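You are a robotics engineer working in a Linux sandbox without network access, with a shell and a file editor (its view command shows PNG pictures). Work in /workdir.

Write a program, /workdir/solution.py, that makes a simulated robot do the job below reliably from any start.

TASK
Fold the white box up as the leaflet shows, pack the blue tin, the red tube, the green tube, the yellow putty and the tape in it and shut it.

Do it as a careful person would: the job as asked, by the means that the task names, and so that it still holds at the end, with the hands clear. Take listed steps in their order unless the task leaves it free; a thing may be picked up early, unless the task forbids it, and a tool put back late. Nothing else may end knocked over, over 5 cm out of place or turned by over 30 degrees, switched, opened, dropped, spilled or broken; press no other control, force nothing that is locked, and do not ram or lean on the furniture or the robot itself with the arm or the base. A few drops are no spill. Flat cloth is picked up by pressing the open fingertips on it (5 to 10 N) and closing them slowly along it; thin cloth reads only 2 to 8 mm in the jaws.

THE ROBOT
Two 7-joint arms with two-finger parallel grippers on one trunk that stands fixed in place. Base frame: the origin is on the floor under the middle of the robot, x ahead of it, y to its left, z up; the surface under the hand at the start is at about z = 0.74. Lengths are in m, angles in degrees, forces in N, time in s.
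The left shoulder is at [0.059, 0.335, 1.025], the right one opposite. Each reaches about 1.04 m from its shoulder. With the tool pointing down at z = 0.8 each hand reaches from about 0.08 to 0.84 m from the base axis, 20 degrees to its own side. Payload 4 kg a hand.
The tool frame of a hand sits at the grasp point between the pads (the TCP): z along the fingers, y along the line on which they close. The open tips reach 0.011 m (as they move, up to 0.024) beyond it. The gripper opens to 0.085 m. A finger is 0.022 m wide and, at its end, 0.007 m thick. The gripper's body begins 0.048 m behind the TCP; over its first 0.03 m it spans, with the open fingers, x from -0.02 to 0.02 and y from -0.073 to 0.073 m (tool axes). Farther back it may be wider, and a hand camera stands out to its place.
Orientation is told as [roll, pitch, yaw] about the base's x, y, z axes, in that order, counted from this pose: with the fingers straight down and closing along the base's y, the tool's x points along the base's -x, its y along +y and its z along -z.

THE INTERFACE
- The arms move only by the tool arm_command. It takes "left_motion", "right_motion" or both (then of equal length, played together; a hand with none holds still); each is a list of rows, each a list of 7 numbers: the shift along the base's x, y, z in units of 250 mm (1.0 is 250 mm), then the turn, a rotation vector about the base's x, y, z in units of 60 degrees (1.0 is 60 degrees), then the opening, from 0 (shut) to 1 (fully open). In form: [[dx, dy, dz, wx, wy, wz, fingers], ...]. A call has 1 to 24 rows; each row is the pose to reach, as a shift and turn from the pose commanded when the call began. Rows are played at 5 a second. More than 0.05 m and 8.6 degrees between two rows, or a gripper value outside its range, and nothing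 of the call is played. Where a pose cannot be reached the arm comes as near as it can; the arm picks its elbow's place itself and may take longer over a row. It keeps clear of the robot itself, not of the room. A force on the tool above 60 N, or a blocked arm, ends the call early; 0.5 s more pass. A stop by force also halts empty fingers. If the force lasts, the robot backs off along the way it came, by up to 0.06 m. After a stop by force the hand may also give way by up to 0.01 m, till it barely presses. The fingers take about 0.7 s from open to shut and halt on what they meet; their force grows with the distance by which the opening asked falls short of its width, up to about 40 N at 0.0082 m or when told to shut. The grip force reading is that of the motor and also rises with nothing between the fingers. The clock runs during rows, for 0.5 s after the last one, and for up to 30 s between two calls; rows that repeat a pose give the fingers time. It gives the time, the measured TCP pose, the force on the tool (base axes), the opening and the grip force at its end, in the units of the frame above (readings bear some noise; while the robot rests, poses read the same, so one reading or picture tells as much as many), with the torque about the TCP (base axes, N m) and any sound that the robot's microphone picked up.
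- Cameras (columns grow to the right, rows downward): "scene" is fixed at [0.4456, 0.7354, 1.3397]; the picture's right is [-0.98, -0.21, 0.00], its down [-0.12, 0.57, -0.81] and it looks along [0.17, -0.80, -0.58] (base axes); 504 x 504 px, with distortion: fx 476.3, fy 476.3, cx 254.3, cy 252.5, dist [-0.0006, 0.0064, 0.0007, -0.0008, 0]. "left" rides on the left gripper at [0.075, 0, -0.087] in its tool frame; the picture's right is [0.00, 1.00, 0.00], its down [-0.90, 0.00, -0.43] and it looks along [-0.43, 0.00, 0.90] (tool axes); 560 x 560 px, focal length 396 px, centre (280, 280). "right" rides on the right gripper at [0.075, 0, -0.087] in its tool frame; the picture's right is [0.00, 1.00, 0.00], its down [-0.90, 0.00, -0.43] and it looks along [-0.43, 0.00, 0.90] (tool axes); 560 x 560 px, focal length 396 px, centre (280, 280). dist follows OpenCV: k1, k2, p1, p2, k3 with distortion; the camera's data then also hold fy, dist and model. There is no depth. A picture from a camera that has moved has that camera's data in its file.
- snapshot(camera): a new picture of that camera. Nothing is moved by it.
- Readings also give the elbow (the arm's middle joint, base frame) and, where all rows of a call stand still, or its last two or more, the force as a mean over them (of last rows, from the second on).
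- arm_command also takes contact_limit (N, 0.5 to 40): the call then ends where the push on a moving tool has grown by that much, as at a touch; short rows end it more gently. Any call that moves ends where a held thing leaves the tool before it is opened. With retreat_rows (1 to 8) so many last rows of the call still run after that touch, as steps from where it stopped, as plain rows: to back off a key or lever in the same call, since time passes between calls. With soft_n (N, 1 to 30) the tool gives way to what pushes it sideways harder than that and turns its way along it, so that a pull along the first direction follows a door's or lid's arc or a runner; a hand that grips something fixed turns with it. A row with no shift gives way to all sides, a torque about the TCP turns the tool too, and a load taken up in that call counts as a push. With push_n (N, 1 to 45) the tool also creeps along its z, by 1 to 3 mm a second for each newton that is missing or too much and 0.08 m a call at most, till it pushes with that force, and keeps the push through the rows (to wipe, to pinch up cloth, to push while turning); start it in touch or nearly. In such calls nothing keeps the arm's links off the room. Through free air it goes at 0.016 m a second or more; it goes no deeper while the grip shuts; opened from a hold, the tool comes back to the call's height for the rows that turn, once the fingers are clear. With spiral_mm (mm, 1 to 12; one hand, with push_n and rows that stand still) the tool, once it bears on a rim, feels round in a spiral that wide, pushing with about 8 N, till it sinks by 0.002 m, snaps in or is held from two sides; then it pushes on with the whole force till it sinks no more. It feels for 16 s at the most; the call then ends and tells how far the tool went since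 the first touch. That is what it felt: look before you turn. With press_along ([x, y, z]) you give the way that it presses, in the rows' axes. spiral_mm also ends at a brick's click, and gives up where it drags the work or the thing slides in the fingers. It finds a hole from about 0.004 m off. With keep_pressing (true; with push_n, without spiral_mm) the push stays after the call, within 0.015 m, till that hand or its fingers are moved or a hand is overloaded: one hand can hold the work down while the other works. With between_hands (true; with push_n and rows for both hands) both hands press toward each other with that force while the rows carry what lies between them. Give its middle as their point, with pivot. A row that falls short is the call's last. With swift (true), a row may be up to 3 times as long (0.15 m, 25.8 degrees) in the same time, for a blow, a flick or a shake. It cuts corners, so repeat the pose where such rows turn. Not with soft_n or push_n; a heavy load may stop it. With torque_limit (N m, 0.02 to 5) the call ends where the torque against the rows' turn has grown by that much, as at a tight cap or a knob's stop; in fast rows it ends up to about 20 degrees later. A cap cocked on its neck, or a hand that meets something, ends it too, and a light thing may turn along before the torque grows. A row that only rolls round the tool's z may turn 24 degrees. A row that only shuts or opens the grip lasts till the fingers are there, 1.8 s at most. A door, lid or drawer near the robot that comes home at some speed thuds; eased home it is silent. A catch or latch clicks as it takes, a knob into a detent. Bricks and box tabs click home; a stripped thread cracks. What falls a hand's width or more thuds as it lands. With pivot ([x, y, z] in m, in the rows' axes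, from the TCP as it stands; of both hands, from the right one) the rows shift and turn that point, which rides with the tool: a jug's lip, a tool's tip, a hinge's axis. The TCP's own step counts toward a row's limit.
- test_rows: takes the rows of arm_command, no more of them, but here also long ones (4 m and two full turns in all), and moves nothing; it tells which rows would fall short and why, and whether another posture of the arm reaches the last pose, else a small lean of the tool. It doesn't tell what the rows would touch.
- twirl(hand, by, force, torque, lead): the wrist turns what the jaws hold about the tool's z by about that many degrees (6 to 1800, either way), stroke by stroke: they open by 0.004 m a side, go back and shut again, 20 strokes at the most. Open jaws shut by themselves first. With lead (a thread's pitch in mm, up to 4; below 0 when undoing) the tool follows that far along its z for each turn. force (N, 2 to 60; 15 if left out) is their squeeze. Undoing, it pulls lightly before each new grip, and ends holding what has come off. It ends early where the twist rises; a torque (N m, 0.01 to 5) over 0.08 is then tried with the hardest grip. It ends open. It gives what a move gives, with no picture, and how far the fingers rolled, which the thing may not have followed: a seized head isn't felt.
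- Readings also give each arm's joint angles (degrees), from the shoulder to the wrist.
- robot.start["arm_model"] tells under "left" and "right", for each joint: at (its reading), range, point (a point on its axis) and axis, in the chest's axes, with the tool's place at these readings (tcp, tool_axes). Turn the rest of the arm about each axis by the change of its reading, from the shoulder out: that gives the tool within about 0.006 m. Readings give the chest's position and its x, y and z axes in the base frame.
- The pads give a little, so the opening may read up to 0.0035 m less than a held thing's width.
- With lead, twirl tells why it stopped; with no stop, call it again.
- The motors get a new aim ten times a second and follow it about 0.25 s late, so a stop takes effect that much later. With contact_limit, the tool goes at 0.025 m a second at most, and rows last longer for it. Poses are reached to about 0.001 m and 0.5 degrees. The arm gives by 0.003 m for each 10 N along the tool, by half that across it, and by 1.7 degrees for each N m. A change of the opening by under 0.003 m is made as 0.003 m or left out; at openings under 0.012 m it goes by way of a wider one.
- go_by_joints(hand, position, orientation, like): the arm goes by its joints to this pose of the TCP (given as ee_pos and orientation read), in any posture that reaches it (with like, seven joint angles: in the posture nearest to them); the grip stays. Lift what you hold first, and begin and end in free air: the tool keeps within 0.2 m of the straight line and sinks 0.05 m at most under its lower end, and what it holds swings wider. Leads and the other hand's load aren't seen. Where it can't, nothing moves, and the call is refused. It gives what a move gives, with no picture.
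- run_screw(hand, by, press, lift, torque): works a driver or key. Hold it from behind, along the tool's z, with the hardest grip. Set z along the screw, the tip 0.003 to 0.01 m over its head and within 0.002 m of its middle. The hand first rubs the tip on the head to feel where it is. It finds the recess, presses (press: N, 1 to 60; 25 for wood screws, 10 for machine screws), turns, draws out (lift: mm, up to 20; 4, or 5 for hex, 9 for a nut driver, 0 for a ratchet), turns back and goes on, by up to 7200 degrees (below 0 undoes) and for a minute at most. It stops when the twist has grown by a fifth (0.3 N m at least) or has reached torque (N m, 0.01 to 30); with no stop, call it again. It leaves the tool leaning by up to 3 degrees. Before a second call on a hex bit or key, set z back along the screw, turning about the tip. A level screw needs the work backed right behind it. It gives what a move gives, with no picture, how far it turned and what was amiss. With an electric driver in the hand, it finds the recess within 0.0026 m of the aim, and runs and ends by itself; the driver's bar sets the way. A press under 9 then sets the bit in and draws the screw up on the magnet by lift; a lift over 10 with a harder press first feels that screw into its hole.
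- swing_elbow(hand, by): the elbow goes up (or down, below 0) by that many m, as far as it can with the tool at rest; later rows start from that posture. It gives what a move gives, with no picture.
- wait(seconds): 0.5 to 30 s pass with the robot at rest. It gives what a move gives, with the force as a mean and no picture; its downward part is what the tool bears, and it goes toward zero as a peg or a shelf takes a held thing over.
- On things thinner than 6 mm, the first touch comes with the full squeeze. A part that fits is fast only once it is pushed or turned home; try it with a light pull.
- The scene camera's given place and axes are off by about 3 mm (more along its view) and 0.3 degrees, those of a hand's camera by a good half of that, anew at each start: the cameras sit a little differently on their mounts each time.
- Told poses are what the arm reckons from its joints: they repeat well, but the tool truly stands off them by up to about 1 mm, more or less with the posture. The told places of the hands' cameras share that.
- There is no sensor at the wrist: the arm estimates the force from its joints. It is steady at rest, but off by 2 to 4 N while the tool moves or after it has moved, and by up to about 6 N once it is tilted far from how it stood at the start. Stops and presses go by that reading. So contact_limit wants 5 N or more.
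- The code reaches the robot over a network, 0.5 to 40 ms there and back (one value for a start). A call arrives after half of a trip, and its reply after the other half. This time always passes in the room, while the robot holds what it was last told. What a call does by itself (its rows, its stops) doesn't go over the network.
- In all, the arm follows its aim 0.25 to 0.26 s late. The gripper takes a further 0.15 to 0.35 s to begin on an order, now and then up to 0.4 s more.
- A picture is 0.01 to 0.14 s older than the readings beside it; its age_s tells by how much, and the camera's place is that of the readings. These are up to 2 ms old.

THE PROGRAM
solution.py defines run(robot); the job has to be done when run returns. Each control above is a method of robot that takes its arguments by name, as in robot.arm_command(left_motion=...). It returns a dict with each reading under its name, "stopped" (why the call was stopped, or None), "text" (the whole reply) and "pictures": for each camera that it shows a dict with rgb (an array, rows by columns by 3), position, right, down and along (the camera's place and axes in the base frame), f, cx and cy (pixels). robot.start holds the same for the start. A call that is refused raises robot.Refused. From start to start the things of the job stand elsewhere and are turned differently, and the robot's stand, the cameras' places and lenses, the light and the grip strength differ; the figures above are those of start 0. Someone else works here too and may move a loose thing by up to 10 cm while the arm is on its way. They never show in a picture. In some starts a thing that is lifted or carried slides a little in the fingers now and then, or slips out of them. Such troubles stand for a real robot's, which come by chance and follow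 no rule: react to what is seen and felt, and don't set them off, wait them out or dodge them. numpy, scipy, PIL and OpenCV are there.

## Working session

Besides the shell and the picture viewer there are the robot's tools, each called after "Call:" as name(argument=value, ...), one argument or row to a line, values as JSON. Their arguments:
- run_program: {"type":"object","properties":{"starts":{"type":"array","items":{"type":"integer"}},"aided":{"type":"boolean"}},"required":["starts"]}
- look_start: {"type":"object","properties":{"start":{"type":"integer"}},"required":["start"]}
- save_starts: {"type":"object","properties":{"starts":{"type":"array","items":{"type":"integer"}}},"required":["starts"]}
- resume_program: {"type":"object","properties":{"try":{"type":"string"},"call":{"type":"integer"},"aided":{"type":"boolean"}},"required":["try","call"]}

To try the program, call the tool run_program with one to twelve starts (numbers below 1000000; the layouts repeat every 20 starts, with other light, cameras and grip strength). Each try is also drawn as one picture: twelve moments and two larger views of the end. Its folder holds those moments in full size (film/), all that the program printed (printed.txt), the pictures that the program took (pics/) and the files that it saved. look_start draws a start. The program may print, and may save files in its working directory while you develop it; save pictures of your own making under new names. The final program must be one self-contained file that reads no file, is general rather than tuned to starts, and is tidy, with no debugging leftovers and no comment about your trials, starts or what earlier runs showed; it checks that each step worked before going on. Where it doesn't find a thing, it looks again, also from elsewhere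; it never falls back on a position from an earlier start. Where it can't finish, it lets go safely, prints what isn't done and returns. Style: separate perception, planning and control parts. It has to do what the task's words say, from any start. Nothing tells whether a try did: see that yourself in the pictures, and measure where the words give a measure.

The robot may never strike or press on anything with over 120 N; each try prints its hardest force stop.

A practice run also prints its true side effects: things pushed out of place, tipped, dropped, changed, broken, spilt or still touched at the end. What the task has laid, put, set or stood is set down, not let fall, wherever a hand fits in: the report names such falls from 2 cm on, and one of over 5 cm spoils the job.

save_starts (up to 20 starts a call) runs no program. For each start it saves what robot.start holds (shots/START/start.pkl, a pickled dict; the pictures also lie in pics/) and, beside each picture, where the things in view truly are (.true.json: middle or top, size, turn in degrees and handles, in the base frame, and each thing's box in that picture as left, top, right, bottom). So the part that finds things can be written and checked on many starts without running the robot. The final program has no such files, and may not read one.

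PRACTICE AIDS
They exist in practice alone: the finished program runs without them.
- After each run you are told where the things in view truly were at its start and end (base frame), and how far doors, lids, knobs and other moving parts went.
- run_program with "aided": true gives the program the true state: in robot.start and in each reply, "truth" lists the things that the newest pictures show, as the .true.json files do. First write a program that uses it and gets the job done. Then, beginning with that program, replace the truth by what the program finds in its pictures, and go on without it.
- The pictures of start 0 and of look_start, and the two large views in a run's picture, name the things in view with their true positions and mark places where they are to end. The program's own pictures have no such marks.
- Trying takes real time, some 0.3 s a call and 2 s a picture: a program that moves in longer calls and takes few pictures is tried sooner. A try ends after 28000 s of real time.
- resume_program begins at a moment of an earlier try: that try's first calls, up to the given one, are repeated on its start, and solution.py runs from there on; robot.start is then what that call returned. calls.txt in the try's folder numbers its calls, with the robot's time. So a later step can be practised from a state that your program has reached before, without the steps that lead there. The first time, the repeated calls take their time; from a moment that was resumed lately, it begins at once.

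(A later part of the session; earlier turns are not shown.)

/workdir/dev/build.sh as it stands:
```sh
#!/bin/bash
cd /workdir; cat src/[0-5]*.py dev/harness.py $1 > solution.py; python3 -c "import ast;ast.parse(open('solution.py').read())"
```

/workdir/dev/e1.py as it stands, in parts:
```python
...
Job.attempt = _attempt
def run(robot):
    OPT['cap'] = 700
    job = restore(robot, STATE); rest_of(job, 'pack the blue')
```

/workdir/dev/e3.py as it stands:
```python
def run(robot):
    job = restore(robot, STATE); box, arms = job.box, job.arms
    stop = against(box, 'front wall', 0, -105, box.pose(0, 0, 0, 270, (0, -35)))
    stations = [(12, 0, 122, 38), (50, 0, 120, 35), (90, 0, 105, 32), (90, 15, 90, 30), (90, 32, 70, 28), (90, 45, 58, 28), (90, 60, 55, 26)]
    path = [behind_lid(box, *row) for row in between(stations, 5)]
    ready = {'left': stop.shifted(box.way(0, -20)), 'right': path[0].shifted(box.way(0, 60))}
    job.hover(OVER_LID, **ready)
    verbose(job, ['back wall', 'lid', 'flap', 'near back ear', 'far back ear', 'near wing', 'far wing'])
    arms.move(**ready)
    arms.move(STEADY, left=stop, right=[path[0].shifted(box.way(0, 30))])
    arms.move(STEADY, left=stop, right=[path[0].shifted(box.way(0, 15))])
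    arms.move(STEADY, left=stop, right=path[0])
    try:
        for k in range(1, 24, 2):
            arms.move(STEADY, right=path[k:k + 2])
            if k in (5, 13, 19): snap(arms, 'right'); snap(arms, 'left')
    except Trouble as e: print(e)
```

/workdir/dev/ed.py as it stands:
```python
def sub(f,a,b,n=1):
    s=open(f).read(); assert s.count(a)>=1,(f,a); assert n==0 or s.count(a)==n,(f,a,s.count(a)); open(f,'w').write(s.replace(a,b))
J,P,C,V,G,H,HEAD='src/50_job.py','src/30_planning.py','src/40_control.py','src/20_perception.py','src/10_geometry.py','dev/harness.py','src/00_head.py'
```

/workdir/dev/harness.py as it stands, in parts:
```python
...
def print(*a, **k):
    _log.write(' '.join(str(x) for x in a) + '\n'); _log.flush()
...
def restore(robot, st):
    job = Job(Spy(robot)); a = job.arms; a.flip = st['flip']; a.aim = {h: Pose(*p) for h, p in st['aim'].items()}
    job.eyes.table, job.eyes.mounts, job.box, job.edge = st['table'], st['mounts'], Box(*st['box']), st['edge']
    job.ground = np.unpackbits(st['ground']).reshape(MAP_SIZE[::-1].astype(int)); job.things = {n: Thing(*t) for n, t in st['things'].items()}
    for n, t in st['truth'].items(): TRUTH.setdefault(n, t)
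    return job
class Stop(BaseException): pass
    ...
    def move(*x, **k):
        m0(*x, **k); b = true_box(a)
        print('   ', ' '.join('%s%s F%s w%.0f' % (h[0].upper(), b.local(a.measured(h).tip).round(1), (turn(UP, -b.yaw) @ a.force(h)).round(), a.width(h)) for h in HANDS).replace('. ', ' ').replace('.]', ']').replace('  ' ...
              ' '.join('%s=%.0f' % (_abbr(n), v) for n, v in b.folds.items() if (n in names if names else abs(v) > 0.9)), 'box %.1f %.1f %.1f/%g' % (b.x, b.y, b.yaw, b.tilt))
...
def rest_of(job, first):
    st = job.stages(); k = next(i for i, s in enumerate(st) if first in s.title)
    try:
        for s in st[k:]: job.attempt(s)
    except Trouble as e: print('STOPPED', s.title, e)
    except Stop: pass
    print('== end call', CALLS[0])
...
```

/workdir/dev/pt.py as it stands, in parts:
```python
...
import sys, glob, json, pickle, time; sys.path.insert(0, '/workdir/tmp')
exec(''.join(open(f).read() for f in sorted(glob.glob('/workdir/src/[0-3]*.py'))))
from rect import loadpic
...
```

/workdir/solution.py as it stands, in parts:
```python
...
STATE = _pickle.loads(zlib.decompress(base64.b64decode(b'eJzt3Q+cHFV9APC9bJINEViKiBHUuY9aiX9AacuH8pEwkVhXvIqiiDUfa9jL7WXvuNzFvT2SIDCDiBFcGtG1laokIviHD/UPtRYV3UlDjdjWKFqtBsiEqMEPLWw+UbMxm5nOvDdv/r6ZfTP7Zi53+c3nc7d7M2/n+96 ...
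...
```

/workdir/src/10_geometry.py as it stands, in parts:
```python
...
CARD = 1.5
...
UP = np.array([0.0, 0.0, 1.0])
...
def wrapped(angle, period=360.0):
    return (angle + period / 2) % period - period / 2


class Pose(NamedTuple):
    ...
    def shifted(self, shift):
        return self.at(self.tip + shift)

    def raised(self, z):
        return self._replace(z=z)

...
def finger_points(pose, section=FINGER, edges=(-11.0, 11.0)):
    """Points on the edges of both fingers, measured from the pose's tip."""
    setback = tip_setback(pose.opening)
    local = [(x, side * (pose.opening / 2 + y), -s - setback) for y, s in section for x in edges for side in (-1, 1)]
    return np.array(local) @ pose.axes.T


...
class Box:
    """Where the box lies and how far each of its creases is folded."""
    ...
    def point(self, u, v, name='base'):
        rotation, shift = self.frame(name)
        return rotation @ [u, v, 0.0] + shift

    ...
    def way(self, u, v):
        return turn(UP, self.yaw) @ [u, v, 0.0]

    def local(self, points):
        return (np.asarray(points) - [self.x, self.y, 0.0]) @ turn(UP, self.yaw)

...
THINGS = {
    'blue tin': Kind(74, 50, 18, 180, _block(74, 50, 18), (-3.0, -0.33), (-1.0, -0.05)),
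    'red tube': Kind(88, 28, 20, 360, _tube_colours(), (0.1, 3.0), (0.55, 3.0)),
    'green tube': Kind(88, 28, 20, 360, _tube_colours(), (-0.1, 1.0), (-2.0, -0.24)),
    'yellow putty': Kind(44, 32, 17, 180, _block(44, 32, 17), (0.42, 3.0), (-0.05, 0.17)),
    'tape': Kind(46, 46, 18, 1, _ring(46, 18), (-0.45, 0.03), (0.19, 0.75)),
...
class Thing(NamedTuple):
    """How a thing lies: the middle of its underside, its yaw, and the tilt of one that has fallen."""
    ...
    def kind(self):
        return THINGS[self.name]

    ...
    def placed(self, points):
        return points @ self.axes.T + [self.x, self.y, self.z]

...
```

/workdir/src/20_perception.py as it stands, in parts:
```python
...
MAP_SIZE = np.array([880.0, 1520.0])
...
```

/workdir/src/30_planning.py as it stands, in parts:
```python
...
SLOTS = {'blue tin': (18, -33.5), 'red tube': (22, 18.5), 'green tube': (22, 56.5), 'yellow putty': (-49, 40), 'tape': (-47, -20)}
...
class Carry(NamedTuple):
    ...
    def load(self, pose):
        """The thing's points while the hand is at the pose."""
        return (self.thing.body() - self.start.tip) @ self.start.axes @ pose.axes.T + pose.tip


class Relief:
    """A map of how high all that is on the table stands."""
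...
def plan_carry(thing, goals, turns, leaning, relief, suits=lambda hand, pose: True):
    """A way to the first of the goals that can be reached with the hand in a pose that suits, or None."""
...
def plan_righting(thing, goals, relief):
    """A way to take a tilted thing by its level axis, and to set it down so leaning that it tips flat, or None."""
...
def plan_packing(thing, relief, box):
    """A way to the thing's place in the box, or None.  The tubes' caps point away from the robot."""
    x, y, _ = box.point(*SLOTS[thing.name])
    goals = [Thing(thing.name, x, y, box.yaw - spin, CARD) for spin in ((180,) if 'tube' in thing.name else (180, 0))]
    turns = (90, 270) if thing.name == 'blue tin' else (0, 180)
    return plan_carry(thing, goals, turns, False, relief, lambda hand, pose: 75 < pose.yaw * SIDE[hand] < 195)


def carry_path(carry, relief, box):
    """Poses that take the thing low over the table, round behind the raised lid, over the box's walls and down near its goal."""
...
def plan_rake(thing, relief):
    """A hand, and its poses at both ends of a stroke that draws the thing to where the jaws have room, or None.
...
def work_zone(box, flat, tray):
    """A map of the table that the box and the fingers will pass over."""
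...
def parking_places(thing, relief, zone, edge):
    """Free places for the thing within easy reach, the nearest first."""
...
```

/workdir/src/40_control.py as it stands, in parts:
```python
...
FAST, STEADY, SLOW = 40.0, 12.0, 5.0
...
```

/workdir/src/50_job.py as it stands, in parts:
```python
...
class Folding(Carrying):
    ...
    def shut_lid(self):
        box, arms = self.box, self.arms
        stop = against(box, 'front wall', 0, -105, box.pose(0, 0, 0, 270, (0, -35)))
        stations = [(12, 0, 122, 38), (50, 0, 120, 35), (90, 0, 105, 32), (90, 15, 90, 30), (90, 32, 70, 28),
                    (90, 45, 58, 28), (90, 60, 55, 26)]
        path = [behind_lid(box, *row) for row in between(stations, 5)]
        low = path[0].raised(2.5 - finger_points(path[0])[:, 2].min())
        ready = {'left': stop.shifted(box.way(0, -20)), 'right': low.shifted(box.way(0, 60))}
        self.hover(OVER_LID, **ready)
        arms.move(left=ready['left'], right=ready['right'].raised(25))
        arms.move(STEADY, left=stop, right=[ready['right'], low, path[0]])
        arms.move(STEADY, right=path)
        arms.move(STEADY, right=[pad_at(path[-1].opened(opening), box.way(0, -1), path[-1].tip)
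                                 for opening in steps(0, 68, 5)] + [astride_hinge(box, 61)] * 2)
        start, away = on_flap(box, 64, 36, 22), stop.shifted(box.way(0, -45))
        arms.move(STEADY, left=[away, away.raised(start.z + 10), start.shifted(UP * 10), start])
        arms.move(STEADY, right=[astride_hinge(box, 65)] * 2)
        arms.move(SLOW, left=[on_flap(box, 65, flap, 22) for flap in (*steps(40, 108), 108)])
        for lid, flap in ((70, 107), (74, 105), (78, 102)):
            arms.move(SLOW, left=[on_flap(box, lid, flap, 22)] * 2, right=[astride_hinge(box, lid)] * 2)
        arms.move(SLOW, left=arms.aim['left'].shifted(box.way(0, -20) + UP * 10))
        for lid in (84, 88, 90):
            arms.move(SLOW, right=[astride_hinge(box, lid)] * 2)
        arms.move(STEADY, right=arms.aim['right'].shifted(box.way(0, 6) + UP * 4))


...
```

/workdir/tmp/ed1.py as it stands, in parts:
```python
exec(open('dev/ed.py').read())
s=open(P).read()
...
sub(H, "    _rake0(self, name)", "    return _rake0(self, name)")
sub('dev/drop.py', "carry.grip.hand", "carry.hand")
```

```bash
cd /workdir && python3 - <<'E'
exec(open('dev/ed.py').read())
sub(J, """        low = path[0].raised(2.5 - finger_points(path[0])[:, 2].min())
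        ready = {'left': stop.shifted(box.way(0, -20)), 'right': low.shifted(box.way(0, 60))}
""", """        ready = {'left': stop.shifted(box.way(0, -20)), 'right': path[0].shifted(box.way(0, 60))}
""")
sub(J, """        arms.move(left=ready['left'], right=ready['right'].raised(25))
        arms.move(STEADY, left=stop, right=[ready['right'], low, path[0]])
""", """        arms.move(**ready)
        arms.move(STEADY, left=stop, right=path[0])
""")
sub(H, "    job.ground = np.unpackbits", "    job.eyes.edge = job.edge\n    job.ground = np.unpackbits")
d=open('dev/drop.py').read()
open('dev/e1.py','w').write(d+"def run(robot):\n    OPT['cap'] = 700\n    job = restore(robot, STATE); rest_of(job, 'pack the blue')\n")
open('dev/e2.py','w').write(d+"OPT['cap'] = 1500\n")
E
python3 dev/sum2.py 062 | cut -c1-420 | head -120
```

```text
#### 062_start161
[blue 457] c bL DROP@472 (110,83,180.2) BACK~32 {u18 v-36 z11 y1 t0 ~0} c bL c
[red 509] c rL DROP@522 . BACK~32 {u-56 v-89 z8 y-176 t170 ~0} <RAKE L [-40 -92 19] > [-40 -122] call 545> . BACK~32 {u-58 v-107 z8 y-174 t170 ~0} <RAKE L [-40 -98 19] > [-48 -127] call 569> . BACK~32 {u-65 v-126 z8 y-173 t170 ~0} c rL c
[green 608] c gR DROP@626 <SHORT {'BACK': 27}> . BACK~28 {u-75 v85 z16 y4 t143 e[0 -1 3] ~0} <RAKE R [-95 86 28] > [-124 94] call 649> <SHORT {'BACK': 8}> . BACK~2(8) {u-90 v89 z10 y6 t170 ~0} c gR c
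[yellow 692] c yR DROP@706 . {u-54 v53 z18 y3 t90 ~87} <RAKE L [-54 54 36] > [-46 25] call 729> . {u-45 v28 z18 y3 t90 e[0 -1 3] ~86} <RAKE L [-45 37 37] > [-46 7] call 753> . {u-46 v-2 z18 y3 t90 e[-0 -1 3] ~87} <RAKE L [-46 7 37] > [-47 -23] call 777> . {u-48 v-31 z18 y3 t90 e[-0 -1 4] ~87} <RAKE L [-48 -38 38] > [-47 -8] call 801> . {u-46 v-1 z18 y3 t90 e[-0 -1 3] ~87} <RAKE L [-46 8 37] > [-47 -22] call 826> . {u
[tape 997] c tR[0, 7]PARK c c tR DROP@1027 . {u-65 v18 z24 y-91 t90 ~88} <RAKE L [-72 14 48] > [-46 28] call 1050> (106,83,180.8) {u-66 v18 z24 y-91 t90 ~88} <RAKE L [-73 16 49] > [-44 24] call 1075> . {u-66 v18 z24 y-91 t90 ~87} <RAKE L [-73 16 49] > [-44 24] call 1100> . {u-66 v18 z24 y-91 t90 ~87} <RAKE L [-73 16 49] > [-44 24] call 1125> . {u-66 v18 z24 y-91 t90 ~87} <RAKE L [-73 16 49] > [-44 24] call 1150> . {u
[tape 1312] <RAKE L [-73 16 49] > [-44 24] call 1312> . {u-65 v18 z24 y-91 t90 ~87} <RAKE L [-73 16 50] > [-44 24] call 1338> . {u-66 v18 z24 y-91 t90 ~87} <RAKE L [-73 16 49] > [-44 24] call 1363> . {u-66 v18 z24 y-91 t90 ~87} <RAKE L [-73 16 49] > [-44 24] call 1388> . {u-66 v18 z24 y-91 t90 ~87} <RAKE L [-73 16 49] > [-44 24] call 1413> . {u-66 v18 z24 y-91 t90 ~87} <RAKE L [-73 16 50] > [-44 24] call 1438> . {u-6
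[end 1501]
#### 062_start163
[blue 458] c bL DROP@472 (111,83,180.9) BACK~32 {u-8 v-7 z11 y5 t180 ~0} c bL c
[red 509] c rL DROP@523 . BACK~32 {u23 v23 z10 y2 t10 ~0} c rLg5 c
[green 561] c gR DROP@578 . BACK~32 {u-42 v61 z29 y-5 t37 e[-1 -0 4] ~25} <RAKE L [-60 69 55] > [-39 47] call 601> . BACK~32 {u-35 v61 z10 y-5 t10 ~0} <RAKE L [-45 56 19] > [-24 35] call 625> . BACK~32 {u-26 v54 z10 y-6 t10 ~0} <RAKE L [-42 56 19] > [-13 48] call 649> . BACK~32 {u-23 v54 z10 y-7 t10 ~0} <RAKE L [-39 56 19] > [-10 48] call 673> . BACK~32 {u-22 v55 z10 y-6 t10 ~0} <RAKE L [-38 57 19] > [-9 49] call 697
[yellow 868] {u-239 v279 z8 y160 t0 ~0} yR[0, 7]PARK c c yR <!! stopped in row 9 (right hand): the held thing left the tool> DROP@911 . BACK~32 {u-149 v124 z8 y179 t0 ~0 p6} c yL[0, 7]PARK c c yL {u-52 v28 z18 y171 t29 ~25}
[tape 991] c tR DROP@1010 . BACK~32 {u-98 v-11 z21 y90 t90 ~87} <RAKE L [-91 -10 47] > [-121 -10] call 1033> . BACK~32 {u-98 v-11 z21 y90 t90 e[1 -1 4] ~85} <RAKE L [-91 -10 48] > [-121 -10] call 1057> . BACK~32 {u-98 v-11 z21 y90 t90 e[1 -1 3] ~85} <RAKE L [-91 -10 47] > [-121 -10] call 1081> . BACK~32 {u-98 v-11 z21 y90 t90 ~86} <RAKE L [-90 -10 47] > [-120 -10] call 1105> . BACK~32 {u-98 v-11 z21 y90 t90 e[1 -1 3]
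[tape 1309] <RAKE L [-89 -11 47] > [-119 -10] call 1309> . BACK~31 {u-96 v-11 z21 y91 t90 ~85} <RAKE L [-88 -11 46] > [-118 -10] call 1335> . BACK~31 {u-96 v-11 z21 y91 t90 e[1 -1 3] ~85} <RAKE L [-88 -11 47] > [-118 -11] call 1359> . BACK~31 {u-95 v-11 z21 y91 t90 e[1 -1 3] ~85} <RAKE L [-88 -11 47] > [-118 -11] call 1383> . BACK~31 {u-94 v-12 z21 y91 t90 ~85} <RAKE L [-87 -11 47] > [-117 -11] call 1407> . BACK~31 {
[end 1501]
#### 062_start164
[blue 475] c bL[0, -7]PARK c c bL DROP@504 (111,84,180.4) BACK=30 {u-40 v-30 z11 y179 t0 ~0} <RAKE L [-46 -35 18] > [-20 -20] call 527> . BACK~30 {u-16 v-16 z11 y176 t0 ~0} c bL c
[red 566] c rL DROP@580 . BACK~30 {u21 v23 z10 y2 t10 ~0} c rLg5 c
[green 618] c gR DROP@634 . BACK~29 {u-93 v83 z14 y-1 t121 e[2 -0 5] ~19} <RAKE L [-110 84 23] > [-140 84] call 657> <SHORT {'BACK': 20}> . BACK~20 {u-96 v88 z12 y1 t159 ~0} c gR c
[yellow 696] c yL[-18, 0]PARK c c yL DROP@726 <SHORT {'BACK': 20}> . BACK~22 {u-69 v34 z24 y-75 t90 e[3 0 1] ~81} <RAKE L [-79 34 48] > [-49 34] call 749> <SHORT {'BACK': 20}> . BACK~23 {u-69 v34 z24 y-90 t90 ~85} <RAKE L [-78 34 48] > [-48 34] call 774> <SHORT {'BACK': 20}> . BACK~23 {u-69 v34 z24 y-90 t90 ~87} <RAKE L [-78 34 47] > [-48 34] call 799> <SHORT {'BACK': 20}> . BACK~23 {u-70 v34 z24 y-90 t90 ~84} <RAKE 
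[yellow 1011] <RAKE L [-78 34 48] > [-48 34] call 1011> <SHORT {'BACK': 20}> . BACK~24 {u-70 v34 z24 y-90 t90 ~85} <RAKE L [-78 34 48] > [-48 34] call 1037> <SHORT {'BACK': 20}> . BACK~24 {u-70 v34 z24 y-90 t90 ~84} <RAKE L [-79 34 48] > [-49 34] call 1062> <SHORT {'BACK': 25}> . BACK~24 {u-69 v34 z24 y-90 t90 ~82} <RAKE L [-79 35 48] > [-49 35] call 1087> <SHORT {'BACK': 26}> . BACK~24 {u-69 v34 z24 y-90 t90 ~82} <R
[yellow 1324] <RAKE L [-78 35 48] > [-48 35] call 1324> <SHORT {'BACK': 26}> . BACK~24 {u-69 v35 z24 y-90 t90 ~85} <RAKE L [-78 35 48] > [-48 35] call 1350> <SHORT {'BACK': 26}> . BACK~24 {u-69 v35 z24 y-90 t90 ~85} <RAKE L [-77 35 48] > [-47 35] call 1375> <SHORT {'BACK': 20}> . BACK~24 {u-69 v34 z24 y-89 t90 ~83} <RAKE L [-78 34 48] > [-48 34] call 1400> <SHORT {'BACK': 25}> . BACK~25 {u-69 v35 z24 y-90 t90 ~85} <R
[end 1501]
#### 062_start165
[blue 489] c bL DROP@504 (109,79,180.4) e[1.1 3.3 -0.1] BACK~32 {u-27 v-124 z9 y-25 t0 ~0} c bL c z11 err 0.1 2.6 -0
[red 542] c rL DROP@556 . e[1 3.2 -0 ] BACK~32 {u23 v26 z10 y1 t10 ~0} c rLg8 c
[green 594] c z8 err -3.1 -0.0 1 gR DROP@610 . e[0.9 3 -0 ] BACK~32 {u-29 v68 z11 y8 t29 ~0} <RAKE L [-43 57 19] > [-35 28] call 633> . e[0.9 2.7 0 ] BACK~30 {u-29 v68 z10 y3 t10 ~0} <RAKE L [-45 57 19] > [-45 27] call 657> . e[1 2.6 0 ] BACK~30 {u-30 v67 z10 y3 t10 ~0} <RAKE L [-43 57 19] > [-36 27] call 681> . e[0.9 3.1 -0.1] BACK~30 {u-29 v67 z10 y3 t10 ~0} <RAKE L [-43 57 19] > [-35 27] call 705> . BACK~30 {u-29 
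[green 909] <RAKE L [-46 57 19] > [-38 28] call 909> . e[1.3 2.9 0 ] BACK~30 {u-32 v68 z10 y3 t4 ~0} <RAKE L [-48 57 19] > [-48 27] call 935> . e[1 2.8 -0.2] BACK~29 {u-32 v67 z10 y2 t10 ~0} <RAKE L [-46 57 19] > [-38 28] call 959> <SHORT {'BACK': 27}> . e[1 3.2 -0.1] BACK~28 {u-33 v64 z10 y1 t10 ~0} <RAKE L [-46 55 19] > [-39 26] call 983> <SHORT {'BACK': 26}> . e[0.9 3.4 -0.4] BACK~28 {u-33 v67 z10 y-0 t10 ~0} <RAK
[yellow 1103] c c yR DROP@1126 <SHORT {'BACK': 28}> . e[0.8 2.7 -0 ] BACK~28 {u-51 v33 z19 y-1 t37 ~33} <RAKE L [-52 39 35] > [-52 9] call 1149> <SHORT {'BACK': 27}> . e[0.9 3.3 -0.1] BACK~28 {u-51 v4 z11 y-14 t0 ~0} {u-51 v4 z11 y-14 t0 ~0} yL {u-45 v35 z19 y-1 t37 ~31}
[tape 1210] c tR DROP@1226 <SHORT {'BACK': 28}> . e[1.1 2.6 -0.1] BACK~28 {u-149 v23 z9 y-138 t180 ~0 p6} c tL c
[check_packing 1273] .
[shut_lid 1291] (110,85,182.2) BACK=87 LID=92 FLAP=88 <The box is folded, packed and shut.>
[end 1319]
#### 062_start167
[blue 487] c bL DROP@502 (113,84,181.0) BACK~32 {u17 v-35 z11 y-180 t0 ~0} c bL c
[red 539] c rL DROP@554 . BACK~32 {u35 v-25 z28 y-3 t10 ~0} c rL c
[green 591] c gR DROP@608 <SHORT {'BACK': 28}> . BACK~28 {u-66 v85 z17 y4 t142 ~0} <RAKE R [-83 89 27] > [-98 116] call 631> <SHORT {'BACK': 8}> . BACK~0(8) {u-70 v93 z10 y9 t170 ~0} <RAKE R [-84 89 19] > [-63 110] call 658> . {u-50 v112 z10 y8 t170 ~0} <RAKE R [-73 110 19] > [-43 109] call 682> . {u-26 v113 z10 y9 t170 ~0} <RAKE R [-49 108 19] > [-19 115] call 709> . {u4 v120 z10 y7 t170 ~0} <RAKE R [-11 109 19] > [
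[yellow 801] c yR DROP@815 . {u-39 v107 z11 y4 t0 ~0} c yRPARK c c yR <MISHAP the yellow putty is not in the jaws call 862> . {u-155 v298 z8 y0 t0 ~0 p6} c yR c z11 err -2.8 -0.6 -1
[tape 909] c tR[0, 7]PARK c c tR DROP@938 . FBE=79(89) {u-48 v-14 z24 y-115 t90 ~90} <RAKE L [-49 -4 45] > [-42 -33] call 961> . FBE=79(89) {u-54 v-33 z24 y83 t90 ~89} <RAKE L [-59 -38 46] > [-37 -17] call 985> . FBE=79(89) {u-54 v-33 z24 y78 t90 ~89} <RAKE L [-59 -37 46] > [-38 -17] call 1010> . FBE=79(89) {u-50 v-15 z24 y-108 t90 ~89} <RAKE L [-53 -7 46] > [-38 -33] call 1035> . FBE=79(89) {u-50 v-15 z24 y-107 t90 
[tape 1215] <RAKE L [-48 -3 46] > [-40 -32] call 1215> . FBE=79(89) {u-46 v-12 z24 y-133 t90 ~89} <RAKE L [-47 -3 46] > [-40 -32] call 1241> . FBE=79(89) {u-35 v-23 z22 y-177 t149 ~29}
[check_packing 1265] . FBE=79(89)
[shut_lid 1282] <!! stopped in row 17 (right hand): the force on the tool passed its limit at 65 N> <TROUBLE in shut_lid : stopped in row 17 (right hand): the force on the tool passed its limit at 65 N call 1290 {'left': array([510.8, 182.6, 29.1, 271> <SHORT {'BACK': 8, 'LID': 42, 'FLAP': 54}> (118,96,182.8) BACK~12 LID=36(42) FLAP=62(54)
[shut_lid 1303] <!! stopped in row 22 (right hand): the force on the tool passed its limit at 62 N> <TROUBLE in shut_lid : stopped in row 22 (right hand): the force on the tool passed its limit at 62 N call 1310 {'left': array([513.6, 195.6, 28.8, 273> <SHORT {'BACK': 8, 'LID': 42, 'FLAP': 54}> (124,114,183.9) TOP=81(90) BACK~12 LID=35(42) FLAP=62(54)
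[shut_lid 1323] <!! stopped in row 22 (right hand): the force on the tool passed its limit at 61 N> <TROUBLE in shut_lid : stopped in row 22 (right hand): the force on the tool passed its limit at 61 N call 1330 {'left': array([517 , 211.9, 29.3, 274.> <SHORT {'BACK': 8, 'LID': 42, 'FLAP': 54}> (129,134,184.3) TOP=80(90) INNER=100(90) BACK~12 LID=36(42) FLAP=62(54) <Stopped: stopped in row 22 (right hand): the force 
[end 1344]
#### 062_start168
 EXAM yellow u-193 v172 z8 y-83 t0 | err [-0 -2 0] t0 p3
[blue 522] c bL DROP@537 (112,82,180.7) BACK~32 {u18 v-35 z11 y177 t0 ~0} c bL c
[red 574] c rL DROP@588 . BACK~32 {u32 v-35 z28 y0 t10 e[-1 -0 4] ~0} c rLg8 c
[green 625] c z8 err -3.2 0.7 0 gR DROP@641 . BACK~32 {u-6 v66 z11 y-2 t31 ~0} <RAKE L [-16 61 19] > [5 40] call 664> . BACK~29 {u-4 v62 z10 y-1 t10 ~0} <RAKE L [-14 69 19] > [-35 48] call 688> . BACK~29 {u-25 v48 z10 y-2 t10 ~0} <RAKE L [-49 48 19] > [-19 48] call 712> . BACK~29 {u4 v44 z10 y-1 t10 ~0} <RAKE L [-4 43 19] > [-32 50] call 737> . BACK~29 {u-23 v52 z10 y-1 t10 ~0} <RAKE L [-47 52 19] > [-17 52] call 762
[yellow 934] c yR DROP@950 . BACK~29 {u-49 v50 z21 y-20 t149 ~27} <RAKE L [-48 59 37] > [-48 29] call 973> . BACK~29 {u-50 v47 z11 y-19 t180 ~0} <RAKE L [-50 56 17] > [-50 26] call 997> . BACK~29 {u-51 v20 z11 y-18 t180 ~0} c yL c
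[tape 1035] c tR DROP@1051 . BACK~29 {u-101 v28 z21 y-89 t90 ~86} <RAKE L [-93 29 46] > [-123 28] call 1074> <SHORT {'BACK': 28}> . BACK~29 {u-101 v28 z21 y-90 t90 ~86} <RAKE L [-93 29 47] > [-123 29] call 1098> <SHORT {'BACK': 28}> . BACK~29 {u-101 v28 z21 y-89 t90 ~86} <RAKE L [-93 29 46] > [-123 29] call 1122> . BACK~29 {u-101 v28 z21 y-89 t90 ~86} <RAKE L [-93 29 46] > [-123 28] call 1146> <SHORT {'BACK': 28}> . 
[tape 1350] <RAKE L [-92 28 46] > [-122 28] call 1350> . BACK~29 {u-100 v28 z21 y-89 t90 ~86} <RAKE L [-92 29 47] > [-122 28] call 1376> . BACK~29 {u-100 v27 z21 y-89 t90 ~86} <RAKE L [-92 28 46] > [-122 28] call 1400> . BACK~29 {u-100 v27 z21 y-89 t90 ~85} <RAKE L [-92 28 47] > [-122 28] call 1424> . BACK~29 {u-100 v27 z21 y-89 t90 ~86} <RAKE L [-92 28 47] > [-122 28] call 1448> . BACK~29 {u-100 v27 z21 y-89 t90 ~86
[end 1501]
#### 062_start170
[blue 469] c bL DROP@484 (129,83,180.8) BACK~32 {u-11 v-130 z9 y156 t180 ~0} c bL <!! stopped in row 5 (left hand): the held thing left the tool> <MISHAP stopped in row 5 (left hand): the held thing left the tool; the commanded pose is now the call 516 [-12 -129 54]> . BACK~32 {u-8 v-126 z9 y160 t180 ~0} c bL c
[red 553] c rL DROP@567 . BACK~32 {u20 v14 z10 y6 t10 ~0} <RAKE L [10 7 19] > [-11 28] call 590> . BACK~32 {u2 v25 z10 y9 t10 ~0} c rLg5 c
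[green 629] c gR DROP@646 . BACK~32 {u-7 v68 z13 y0 t49 e[1 0 -3] ~0} <RAKE L [-18 62 19] > [3 40] call 669> . BACK~30 {u-5 v66 z10 y-2 t10 ~0} <RAKE L [-14 62 19] > [12 47] call 693> . BACK~30 {u19 v56 z10 y-4 t10 ~0} <RAKE L [10 59 19] > [-19 51] call 717> . BACK~30 {u-10 v47 z10 y-2 t10 ~0} <RAKE L [-34 45 19] > [-5 53] call 741> . BACK~30 {u18 v55 z10 y-3 t10 ~0} <RAKE L [10 57 19] > [-19 49] call 766> . BACK~30 
[yellow 937] {u-211 v290 z8 y117 t0 ~0} yR DROP@966 . BACK~30 {u-66 v52 z36 y135 t74 e[2 0 3] ~72} <RAKE L [-75 56 66] > [-50 41] call 989> . BACK~30 {u-54 v42 z21 y-7 t148 ~30} <RAKE L [-56 50 39] > [-49 21] call 1013> . BACK~30 {u-44 v12 z19 y-11 t158 ~21} <RAKE L [-42 4 33] > [-49 33] call 1037> . BACK~30 {u-53 v41 z11 y-6 t180 ~0} <RAKE L [-63 41 17] > [-33 41] call 1061> . BACK~30 {u-27 v42 z11 y-6 t180 ~0} <RAK
[tape 1130] c tR DROP@1147 <SHORT {'BACK': 28}> . BACK~29 {u-53 v-13 z11 y103 t0 ~0} <RAKE L [-57 -6 18] > [-49 -35] call 1170> . BACK~29 {u-49 v-34 z11 y102 t0 e[1 0 5] ~0} <RAKE L [-52 -42 25] > [-45 -13] call 1194> . BACK~29 {u-47 v-19 z11 y100 t0 ~0} c tLg3 c
[check_packing 1234] .
[shut_lid 1252] <!! stopped in row 1 (right hand): the held thing left the tool> (128,85,178.9) BACK=87 LID=88 FLAP=90 <The box is folded, packed and shut.>
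[end 1281]
#### 062_start172
[blue 476] c bL DROP@490 (111,82,180.9) BACK~32 {u-12 v-105 z9 y179 t0 ~0} {u-12 v-105 z9 y179 t0 ~0} bL c
[red 537] c rL DROP@552 . BACK~32 {u24 v7 z10 y5 t170 ~0} <RAKE L [12 -1 19] > [-3 25] call 575> . BACK~32 {u12 v21 z10 y9 t170 ~0} <RAKE L [3 14 19] > [-23 29] call 599> . BACK~32 {u-15 v41 z10 y7 t170 ~0} c rLg8 c
[green 638] c gR DROP@655 . BACK~32 {u12 v64 z10 y-5 t4 ~0} c gL c
[yellow 693] c yR DROP@709 <SHORT {'BACK': 8}> . BACK~18(8) {u-98 v45 z22 y177 t90 ~89} <RAKE L [-92 45 46] > [-122 44] call 732> . BACK~18(8) {u-98 v45 z22 y177 t90 e[1 0 3] ~88} <RAKE L [-91 45 47] > [-121 45] call 756> . BACK~18(8) {u-98 v45 z22 y177 t90 ~89} <RAKE L [-92 45 46] > [-122 44] call 780> (114,80,182.1) BACK~19(8) {u-94 v45 z22 y176 t90 ~88} <RAKE L [-87 45 47] > [-117 46] call 804> . BACK~19(8) {u-94 
[shift_tray 852] <~~ descent l [-44 -74 24] 0.3 from inner wall> (106,85,180.0) BACK~20(8) <RAKE L [-109 44 46] > [-139 43] call 866> . BACK~20(8) {u-117 v44 z22 y152 t90 STALE e[23 -0 -14] ~0} c z22 err 22.9 -0.1 34 yL c
[tape 907] c tR[0, 7]PARK c c tR DROP@937 . BACK~20(8) {u-105 v86 z9 y161 t0 ~0} c tR <MISHAP the tape is not in the jaws call 970> . BACK~20(8) {u-151 v175 z9 y154 t0 ~0 p6} c tR c
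[check_packing 1019] . BACK~20(8)
[shut_lid 1037] . BACK=88 LID=92 FLAP=88 <The box is folded, packed and shut.>
[end 1065]
#### 062_start173
[blue 477] c bL DROP@491 (111,80,180.8) BACK~34 {u-36 v-124 z9 y149 t0 ~0} c bL c
[red 529] c rL DROP@545 . BACK~34 {u22 v27 z10 y3 t10 ~0} c rLg5 c
[green 583] c gR DROP@600 . BACK~34 {u-16 v68 z13 y2 t46 e[-0 -0 -3] ~0} <TROUBLE in pack : the fingers cannot get at the green tube call 623> . BACK~34
[green 635] <TROUBLE in pack : the fingers cannot get at the green tube call 635> . BACK~34
[green 645] <TROUBLE in pack : the fingers cannot get at the green tube call 645> . BACK~34 <GAVE UP green u-16 v68 z13 y2 t46 call 655>
[yellow 655] {u-191 v421 z8 y-33 t0 ~0} yR DROP@682 . BACK~34 {u-48 v39 z11 y-2 t0 ~0} <RAKE L [-48 47 17] > [-49 17] call 705> . BACK~34 {u-48 v10 z11 y-2 t0 ~0} c yL {u-52 v39 z11 y-1 t0 e[1 -1 -3] ~0}
[tape 755] c tR <!! stopped in row 1 (right hand): the held thing left the tool> DROP@773 . BACK~34 {u-153 v221 z9 y-10 t0 ~0 p10} <RAKE R [-157 222 18] > [-187 221] call 820> . BACK~34 {u-164 v221 z9 y-10 t0 ~0} c tR c
[check_packing 858] .
[green 876] <RAKE L [-32 58 19] > [-32 88] call 876> <SHORT {'BACK': 20}> (122,64,174.4) BACK~26(20) {u-16 v68 z10 y-1 t10 ~0}
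[shift_tray 900] <~~ descent l [-44 -74 24] 0.3 from inner wall> (107,86,180.0) <RAKE L [-31 59 19] > [-32 89] call 916> <SHORT {'BACK': 20}> (115,67,173.1) BACK~26(20) {u-18 v68 z10 y-0 t10 ~0}
[shift_tray 942] <~~ descent l [-44 -74 24] 0.4 from inner wall> (106,85,180.0) <TROUBLE in pack : the fingers cannot get at the green tube call 958> <SHORT {'BACK': 20}> . BACK~26(20)
[check_packing 968] .
[green 985] <RAKE L [-33 58 19] > [-33 88] call 985> <SHORT {'BACK': 20}> (114,67,175.3) BACK~25(20) {u-19 v68 z10 y-0 t10 ~0}
[shift_tray 1009] <~~ descent l [-44 -74 24] 0.5 from inner wall> (106,85,180.3) TOP=82(90) <TROUBLE in pack : the fingers cannot get at the green tube call 1025> <SHORT {'BACK': 20}> . TOP=82(90) BACK~26(20)
[check_packing 1035] . TOP=82(90)
[green 1052] <RAKE L [-34 58 19] > [-34 88] call 1052> <SHORT {'BACK': 20}> (116,67,173.1) TOP=82(90) BACK~25(20) {u-21 v69 z10 y2 t10 ~0}
[shift_tray 1076] <~~ descent l [-44 -74 24] 0.4 from inner wall> (107,84,180.5) TOP=80(90) INNER=99(90) <TROUBLE in pack : the fingers cannot get at the green tube call 1092> <SHORT {'BACK': 20}> . TOP=80(90) INNER=99(90) BACK~25(20) <Stopped: the fingers cannot get at the green tube Not done: see that all is packed, shut the lid>
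[end 1103]
#### 062_start176
[blue 516] c bR DROP@532 (108,85,180.2) BACK~32 {u-101 v38 z36 y-180 t60 ~61} <RAKE L [-92 39 73] > [-122 39] call 555> . BACK~32 <TROUBLE in pack : the blue tin is not to be seen call 622> . BACK~32
[blue 632] <TROUBLE in pack : the blue tin is not to be seen call 691> . BACK~32
[blue 701] <TROUBLE in pack : the blue tin is not to be seen call 760> . BACK~32 <GAVE UP blue u-122 v38 z37 y0 t90 call 770>
[red 770] c rR DROP@786 (101,85,180.5) BACK~32 {u-34 v37 z10 y-31 t10 ~0} c rLg3 c
[green 823] c gL DROP@836 (104,84,181.7) BACK~32 {u15 v39 z10 y3 t10 ~0} <RAKE L [7 36 19] > [-21 45] call 859> . BACK~32 {u-12 v48 z10 y2 t10 ~0} <RAKE L [-36 49 19] > [-6 48] call 884> . BACK~32 {u15 v46 z10 y3 t10 ~0} <RAKE L [7 46 19] > [-23 47] call 909> . BACK~32 {u-17 v47 z10 y3 t10 ~0} <RAKE L [-40 48 19] > [-10 47] call 933> . BACK~32 {u9 v46 z10 y4 t10 ~0} <RAKE L [2 45 19] > [-28 46] call 958> . BACK~32 {u
[yellow 1131] c yL DROP@1143 . BACK~32 {u-50 v20 z18 y9 t90 ~90} <RAKE L [-51 29 36] > [-44 -0] call 1166> . BACK~32 {u-42 v-7 z18 y9 t90 ~88} <RAKE L [-45 3 37] > [-38 -27] call 1190> . BACK~32 {u-37 v-32 z18 y8 t90 ~87} <RAKE L [-35 -39 37] > [-42 -10] call 1214> . BACK~32 {u-44 v-6 z18 y9 t90 ~87} <RAKE L [-46 3 37] > [-39 -26] call 1238> . BACK~32 {u-38 v-32 z18 y9 t90 ~86} <RAKE L [-36 -38 37] > [-43 -9] call 12
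[tape 1430] c tL DROP@1442 . BACK~32 {u-48 v-50 z25 y-15 t122 ~55} <RAKE L [-55 -52 50] > [-28 -38] call 1465> . BACK~32 {u-27 v-39 z24 y-14 t90 ~90} <RAKE L [-35 -42 49] > [-9 -28] call 1490>
[end 1501]
#### 062_start178
 EXAM yellow u-141 v305 z8 y-9 t0 | err [-1 -0 0] t0 p3
[blue 550] c z9 err 2.6 1.8 0 bL <!! stopped in row 3 (left hand): the held thing left the tool> <MISHAP stopped in row 3 (left hand): the held thing left the tool; the commanded pose is now the call 560 [-175 -245 28]> (109,82,180.4) BACK~32 {u-174 v-245 z9 y0 t0 ~0} c bL c
[red 598] c rL <!! stopped in row 3 (left hand): the held thing left the tool> <MISHAP stopped in row 3 (left hand): the held thing left the tool; the commanded pose is now the call 607 [-70 -256 36]> . BACK~32 {u-46 v-255 z8 y3 t10 ~0} c rL c
[green 644] c gR DROP@661 <SHORT {'BACK': 26}> . BACK~28 {u-74 v85 z17 y8 t161 ~0} <RAKE R [-92 84 28] > [-121 92] call 684> <SHORT {'BACK': 8}> . e[2.8 1.5 -0.7] BACK~1(8) {u-97 v87 z9 y13 t178 ~0} c gR c
[yellow 725] c yR DROP@738 . e[2.8 0.8 -0.7] {u-78 v98 z11 y-2 t1 ~0} c yRPARK c c yR {u-49 v39 z11 y1 t0 ~0}
[tape 804] c tR[0, 7]PARK c c tR DROP@837 . {u-48 v-20 z11 y-153 t0 ~0} c tLg5 c
[check_packing 874] .
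[shut_lid 892] <!! stopped in row 23 (right hand): the force on the tool passed its limit at 62 N> <TROUBLE in shut_lid : stopped in row 23 (right hand): the force on the tool passed its limit at 62 N call 900 {'left': array([512.5, 184.5, 29.1, 272.> <SHORT {'BACK': 8, 'LID': 34, 'FLAP': 54}> (116,102,182.2) BACK~11 LID=28(34) FLAP=64(54)
[shut_lid 913] <!! stopped in row 23 (right hand): the force on the tool passed its limit at 63 N> <TROUBLE in shut_lid : stopped in row 23 (right hand): the force on the tool passed its limit at 63 N call 920 {'left': array([518.4, 200.7, 29.5, 272.> <SHORT {'BACK': 8, 'LID': 34, 'FLAP': 58}> (122,117,181.8) BACK~11 LID=28(34) FLAP=64(58)
[shut_lid 933] <!! stopped in row 23 (right hand): the force on the tool passed its limit at 63 N> <TROUBLE in shut_lid : stopped in row 23 (right hand): the force on the tool passed its limit at 63 N call 940 {'left': array([524.7, 215.6, 29.4, 272 > <SHORT {'BACK': 8, 'LID': 34, 'FLAP': 58}> (128,134,181.3) TOP=82(90) BACK~11 LID=28(34) FLAP=64(58) <Stopped: stopped in row 23 (right hand): the force on the tool pas
[end 954]
#### 062_start179
[blue 478] c bL DROP@492 (108,79,179.9) BACK~32 {u-35 v-112 z9 y-172 t0 ~0} c bL <MISHAP the fingers did not get past the blue tin call 521> . BACK~32 {u-112 v-149 z9 y-171 t0 ~0 p6} c bL c
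[red 568] c rL DROP@583 . BACK~32 {u13 v7 z10 y5 t10 ~0} <RAKE L [-1 -3 19] > [-9 26] call 606> . BACK~32 {u9 v17 z10 y4 t10 ~0} <RAKE L [-2 9 19] > [-23 31] call 630> . BACK~32 {u-10 v29 z10 y7 t10 ~0} c rL c
[green 669] c gR DROP@686 <SHORT {'BACK': 27}> . BACK~29 {u-83 v86 z16 y9 t37 e[2 1 6] ~22} <RAKE R [-96 83 28] > [-126 82] call 709> <SHORT {'BACK': 8}> . BACK~6 {u-98 v84 z9 y17 t4 ~0} c gR c
[yellow 750] c yR DROP@764 . {u-71 v107 z13 y177 t3 e[3 1 -4] ~0} c yRPARK c c yR {u-49 v38 z11 y-180 t0 ~0}
[tape 830] c tR DROP@846 . {u-23 v7 z25 y-108 t150 ~28 p8} <RAKE L [-16 10 42] > [-42 -5] call 887> . {u-31 v5 z21 y-102 t152 e[0 0 3] ~26} <RAKE L [-27 12 39] > [-42 -14] call 911> . {u-36 v3 z20 y-93 t155 e[0 1 3] ~25} <RAKE L [-32 9 38] > [-47 -17] call 935> . {u-40 v-1 z19 y-95 t158 e[1 0 3] ~23} <RAKE L [-38 7 37] > [-46 -22] call 959> . {u-40 v0 z11 y-98 t180 ~0} <RAKE L [-38 7 18] > [-46 -22] call 983> . {u-46
```

```bash
cd /workdir && cat > tmp/t_plan.py <<'E'
import sys, glob, pickle, time
exec(''.join(open(f).read() for f in sorted(glob.glob('/workdir/src/[0-3]*.py'))))
np.set_printoptions(precision=1, suppress=True, linewidth=200)
st = pickle.load(open('runs/062_start161/states.pkl','rb'))[457]
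box = Box(*st['box']); ground = np.unpackbits(st['ground']).reshape(MAP_SIZE[::-1].astype(int)); edge=st['edge']
things = {n: Thing(*t) for n,t in st['things'].items()}
def slot(n): 
    x,y,_ = box.point(*SLOTS[n]); return Thing(n,x,y,box.yaw-180,CARD)
def fallen(n,u,v,z,yaw,pitch=0,roll=0):
    t = Thing(n,0,0,yaw+box.yaw-180,0,pitch,roll); c = t.placed(UP*t.kind.height/2); x,y,_=box.point(u,v)
    return t._replace(x=x-c[0],y=y-c[1],z=z-c[2])
order=list(THINGS)
zone = work_zone(box, Box(edge+92,15,180), Box(max(edge+108,378),85,180))
def test(t):
    others=[slot(n) if order.index(n)<order.index(t.name) else things[n] for n in order if n!=t.name]
    relief=Relief(ground,box,others); t0=time.time()
    out='%s %s %s:'%(t.name, box.local(t.placed(UP*t.kind.height/2)).round(), np.array([wrapped(t.yaw-box.yaw+180),t.pitch,t.roll]).round())
    c = plan_packing(t,relief,box) if t.flat else None; kind='PACK'
    if not c:
        places=parking_places(t,relief,zone,edge); kind='PARK' if t.flat else 'RIGHT'
        c = plan_carry(t,places,(0,90,180,270) if 'putty' in t.name else (0,180),True,relief) if t.flat else plan_righting(t,places,relief)
    if c:
        p=carry_path(c,relief,box)
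        out+=' %s %s gap %d start %s yaw %.0f w%.0f end %s path z %s'%(kind,c.hand,c.gap,box.local(c.start.tip).round(),c.start.yaw,c.start.opening,np.array(c.end[:6]).round(),[int(q.z) for q in p][::3])
    else:
        r=plan_rake(t,relief)
        out+=' RAKE %s %s > %s'%(r[0],box.local(r[1].tip).round(),box.local(r[2].tip).round()) if r else ' NONE'
    print(out,'%.1fs'%(time.time()-t0))
for n in order: test(things[n])
for a in [('yellow putty',-54,53,18,3,0,89),('tape',-65,18,24,0,89,0),('tape',-98,-11,23,0,89,0),('green tube',-35,61,11,-5),('green tube',-23,54,11,-7),('yellow putty',-69,34,24,0,89,0),('green tube',-29,68,11,3),
          ('tape',-48,-14,24,-25,89,0),('yellow putty',-98,45,22,0,89,0),('blue tin',-122,38,37,0,89,0),('blue tin',-101,38,36,0,60,0),('green tube',-75,85,16,4,0,30),('red tube',-56,-89,9,-176),('yellow putty',-49,50,21,-20,28,0),('tape',-23,7,25,0,28,0),('red tube',20,14,11,6),('green tube',15,39,11,3),('green tube',-16,68,11,0),('tape',-48,-50,25,0,0,55),('green tube',-70,93,11,9), ('blue tin',-40,-30,10.5,0)]:
    test(fallen(*a))
E
python3 tmp/t_plan.py
```

```text
blue tin [-224. -242.    9.] [-139.    0.    0.]: PACK left gap 12 start [-224. -242.   -4.] yaw 131 w74 end [442. 117.  -3.  90.   0.   0.] path z [27, 27, 54, 54, 54] 0.0s
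red tube [ -88. -285.   10.] [-35.   0.   0.]: PACK left gap 12 start [-101. -276.    4.] yaw 145 w21 end [454.  65.   6. 180.   0.   0.] path z [35, 35, 35, 61, 61, 53] 0.0s
green tube [-113.  428.   10.] [-1.  0.  0.]: PACK right gap 12 start [-129.  428.    4.] yaw -180 w21 end [ 454.   27.    6. -180.    0.    0.] path z [35, 35, 35, 35, 35, 35, 35, 55, 62, 62, 56] 0.0s
yellow putty [-221.  393.    8.] [64.  0.  0.]: PACK right gap 12 start [-221.  393.    4.] yaw -116 w32 end [ 509.   44.    5. -180.    0.    0.] path z [35, 35, 35, 52, 58, 41, 35, 35, 62, 62] 0.0s
tape [-291.  231.    9.] [-158.    0.    0.]: PARK right gap 12 start [-291.  231.    5.] yaw -120 w46 end [ 707. -176.    5. -180.    0.    7.] path z [35, 35] 0.1s
yellow putty [-54.  53.  18.] [ 3.  0. 89.]: RAKE left [-54.  53.  31.] > [-49.  34.  31.] 0.1s
tape [-65.  18.  24.] [ 0. 89.  0.]: RIGHT left gap 12 start [-65.  18.  15.] yaw 180 w46 end [635. 100.  16. 180. -42.   0.] path z [73, 73, 45] 0.1s
tape [-98. -11.  23.] [ 0. 89.  0.]: RIGHT left gap 12 start [-98. -11.  14.] yaw 180 w46 end [635. 100.  16. 180. -42.   0.] path z [72, 45] 0.1s
green tube [-35.  61.  11.] [-5.  0.  0.]: RAKE left [-45.  57.  20.] > [-31.  42.  20.] 0.1s
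green tube [-23.  54.  11.] [-7.  0.  0.]: RAKE left [-39.  56.  20.] > [-20.  51.  20.] 0.1s
yellow putty [-69.  34.  24.] [ 0. 89.  0.]: RIGHT left gap 8 start [-65.  34.  16.] yaw 180 w32 end [671.  64.  13. 180. -42.   0.] path z [73, 73, 43, 41] 0.2s
green tube [-29.  68.  11.] [3. 0. 0.]: NONE 1.2s
tape [-48. -14.  24.] [-25.  89.   0.]: RIGHT left gap 12 start [-48. -14.  15.] yaw 155 w46 end [635. 100.  16. 180. -42.   0.] path z [72, 74, 45] 0.1s
yellow putty [-98.  45.  22.] [ 0. 89.  0.]: RIGHT left gap 12 start [-98.  45.  14.] yaw 180 w32 end [671.  64.  16. 180. -42.   0.] path z [73, 46, 46] 0.1s
blue tin [-122.   38.   37.] [ 0. 89.  0.]: RIGHT left gap 12 start [-122.   38.   27.] yaw 180 w50 end [671.  64.  26. 180. -42.   0.] path z [55, 55, 53] 0.1s
blue tin [-101.   38.   36.] [ 0. 60.  0.]: RIGHT left gap 12 start [-101.   38.   26.] yaw 180 w50 end [659.  52.  21. 180. -21.   0.] path z [66, 50, 48] 0.1s
green tube [-75.  85.  16.] [ 4.  0. 30.]: RAKE left [-99.  82.  28.] > [-147.   69.   28.] 0.2s
red tube [-56. -89.   9.] [-176.    0.    0.]: RAKE left [-40. -92.  18.] > [ -40. -127.   18.] 0.2s
yellow putty [-49.  50.  21.] [-20.  28.   0.]: RAKE left [-49.  50.  37.] > [-49.  30.  37.] 0.1s
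tape [-23.   7.  25.] [ 0. 28.  0.]: RIGHT left gap 12 start [-23.   7.  16.] yaw 180 w46 end [635. 100.   9. 180.   0.   0.] path z [59, 67, 50, 37] 0.1s
red tube [20. 14. 11.] [6. 0. 0.]: RAKE left [ 4. 12. 20.] > [-6. 30. 20.] 0.1s
green tube [15. 39. 11.] [3. 0. 0.]: RAKE left [-1. 38. 20.] > [-6. 58. 20.] 0.1s
green tube [-16.  68.  11.] [0. 0. 0.]: NONE 1.1s
tape [-48. -50.  25.] [ 0.  0. 55.]: RAKE left [-48. -50.  47.] > [-48. -15.  47.] 0.3s
green tube [-70.  93.  11.] [9. 0. 0.]: RAKE right [-86.  90.  20.] > [-103.   81.   20.] 0.1s
blue tin [-40. -30.  10.] [0. 0. 0.]: RAKE left [-40. -30.  19.] > [-23. -20.  19.] 0.2s
```

```bash
cd /workdir && dev/build.sh dev/e2.py
```

```text
(no output)
```

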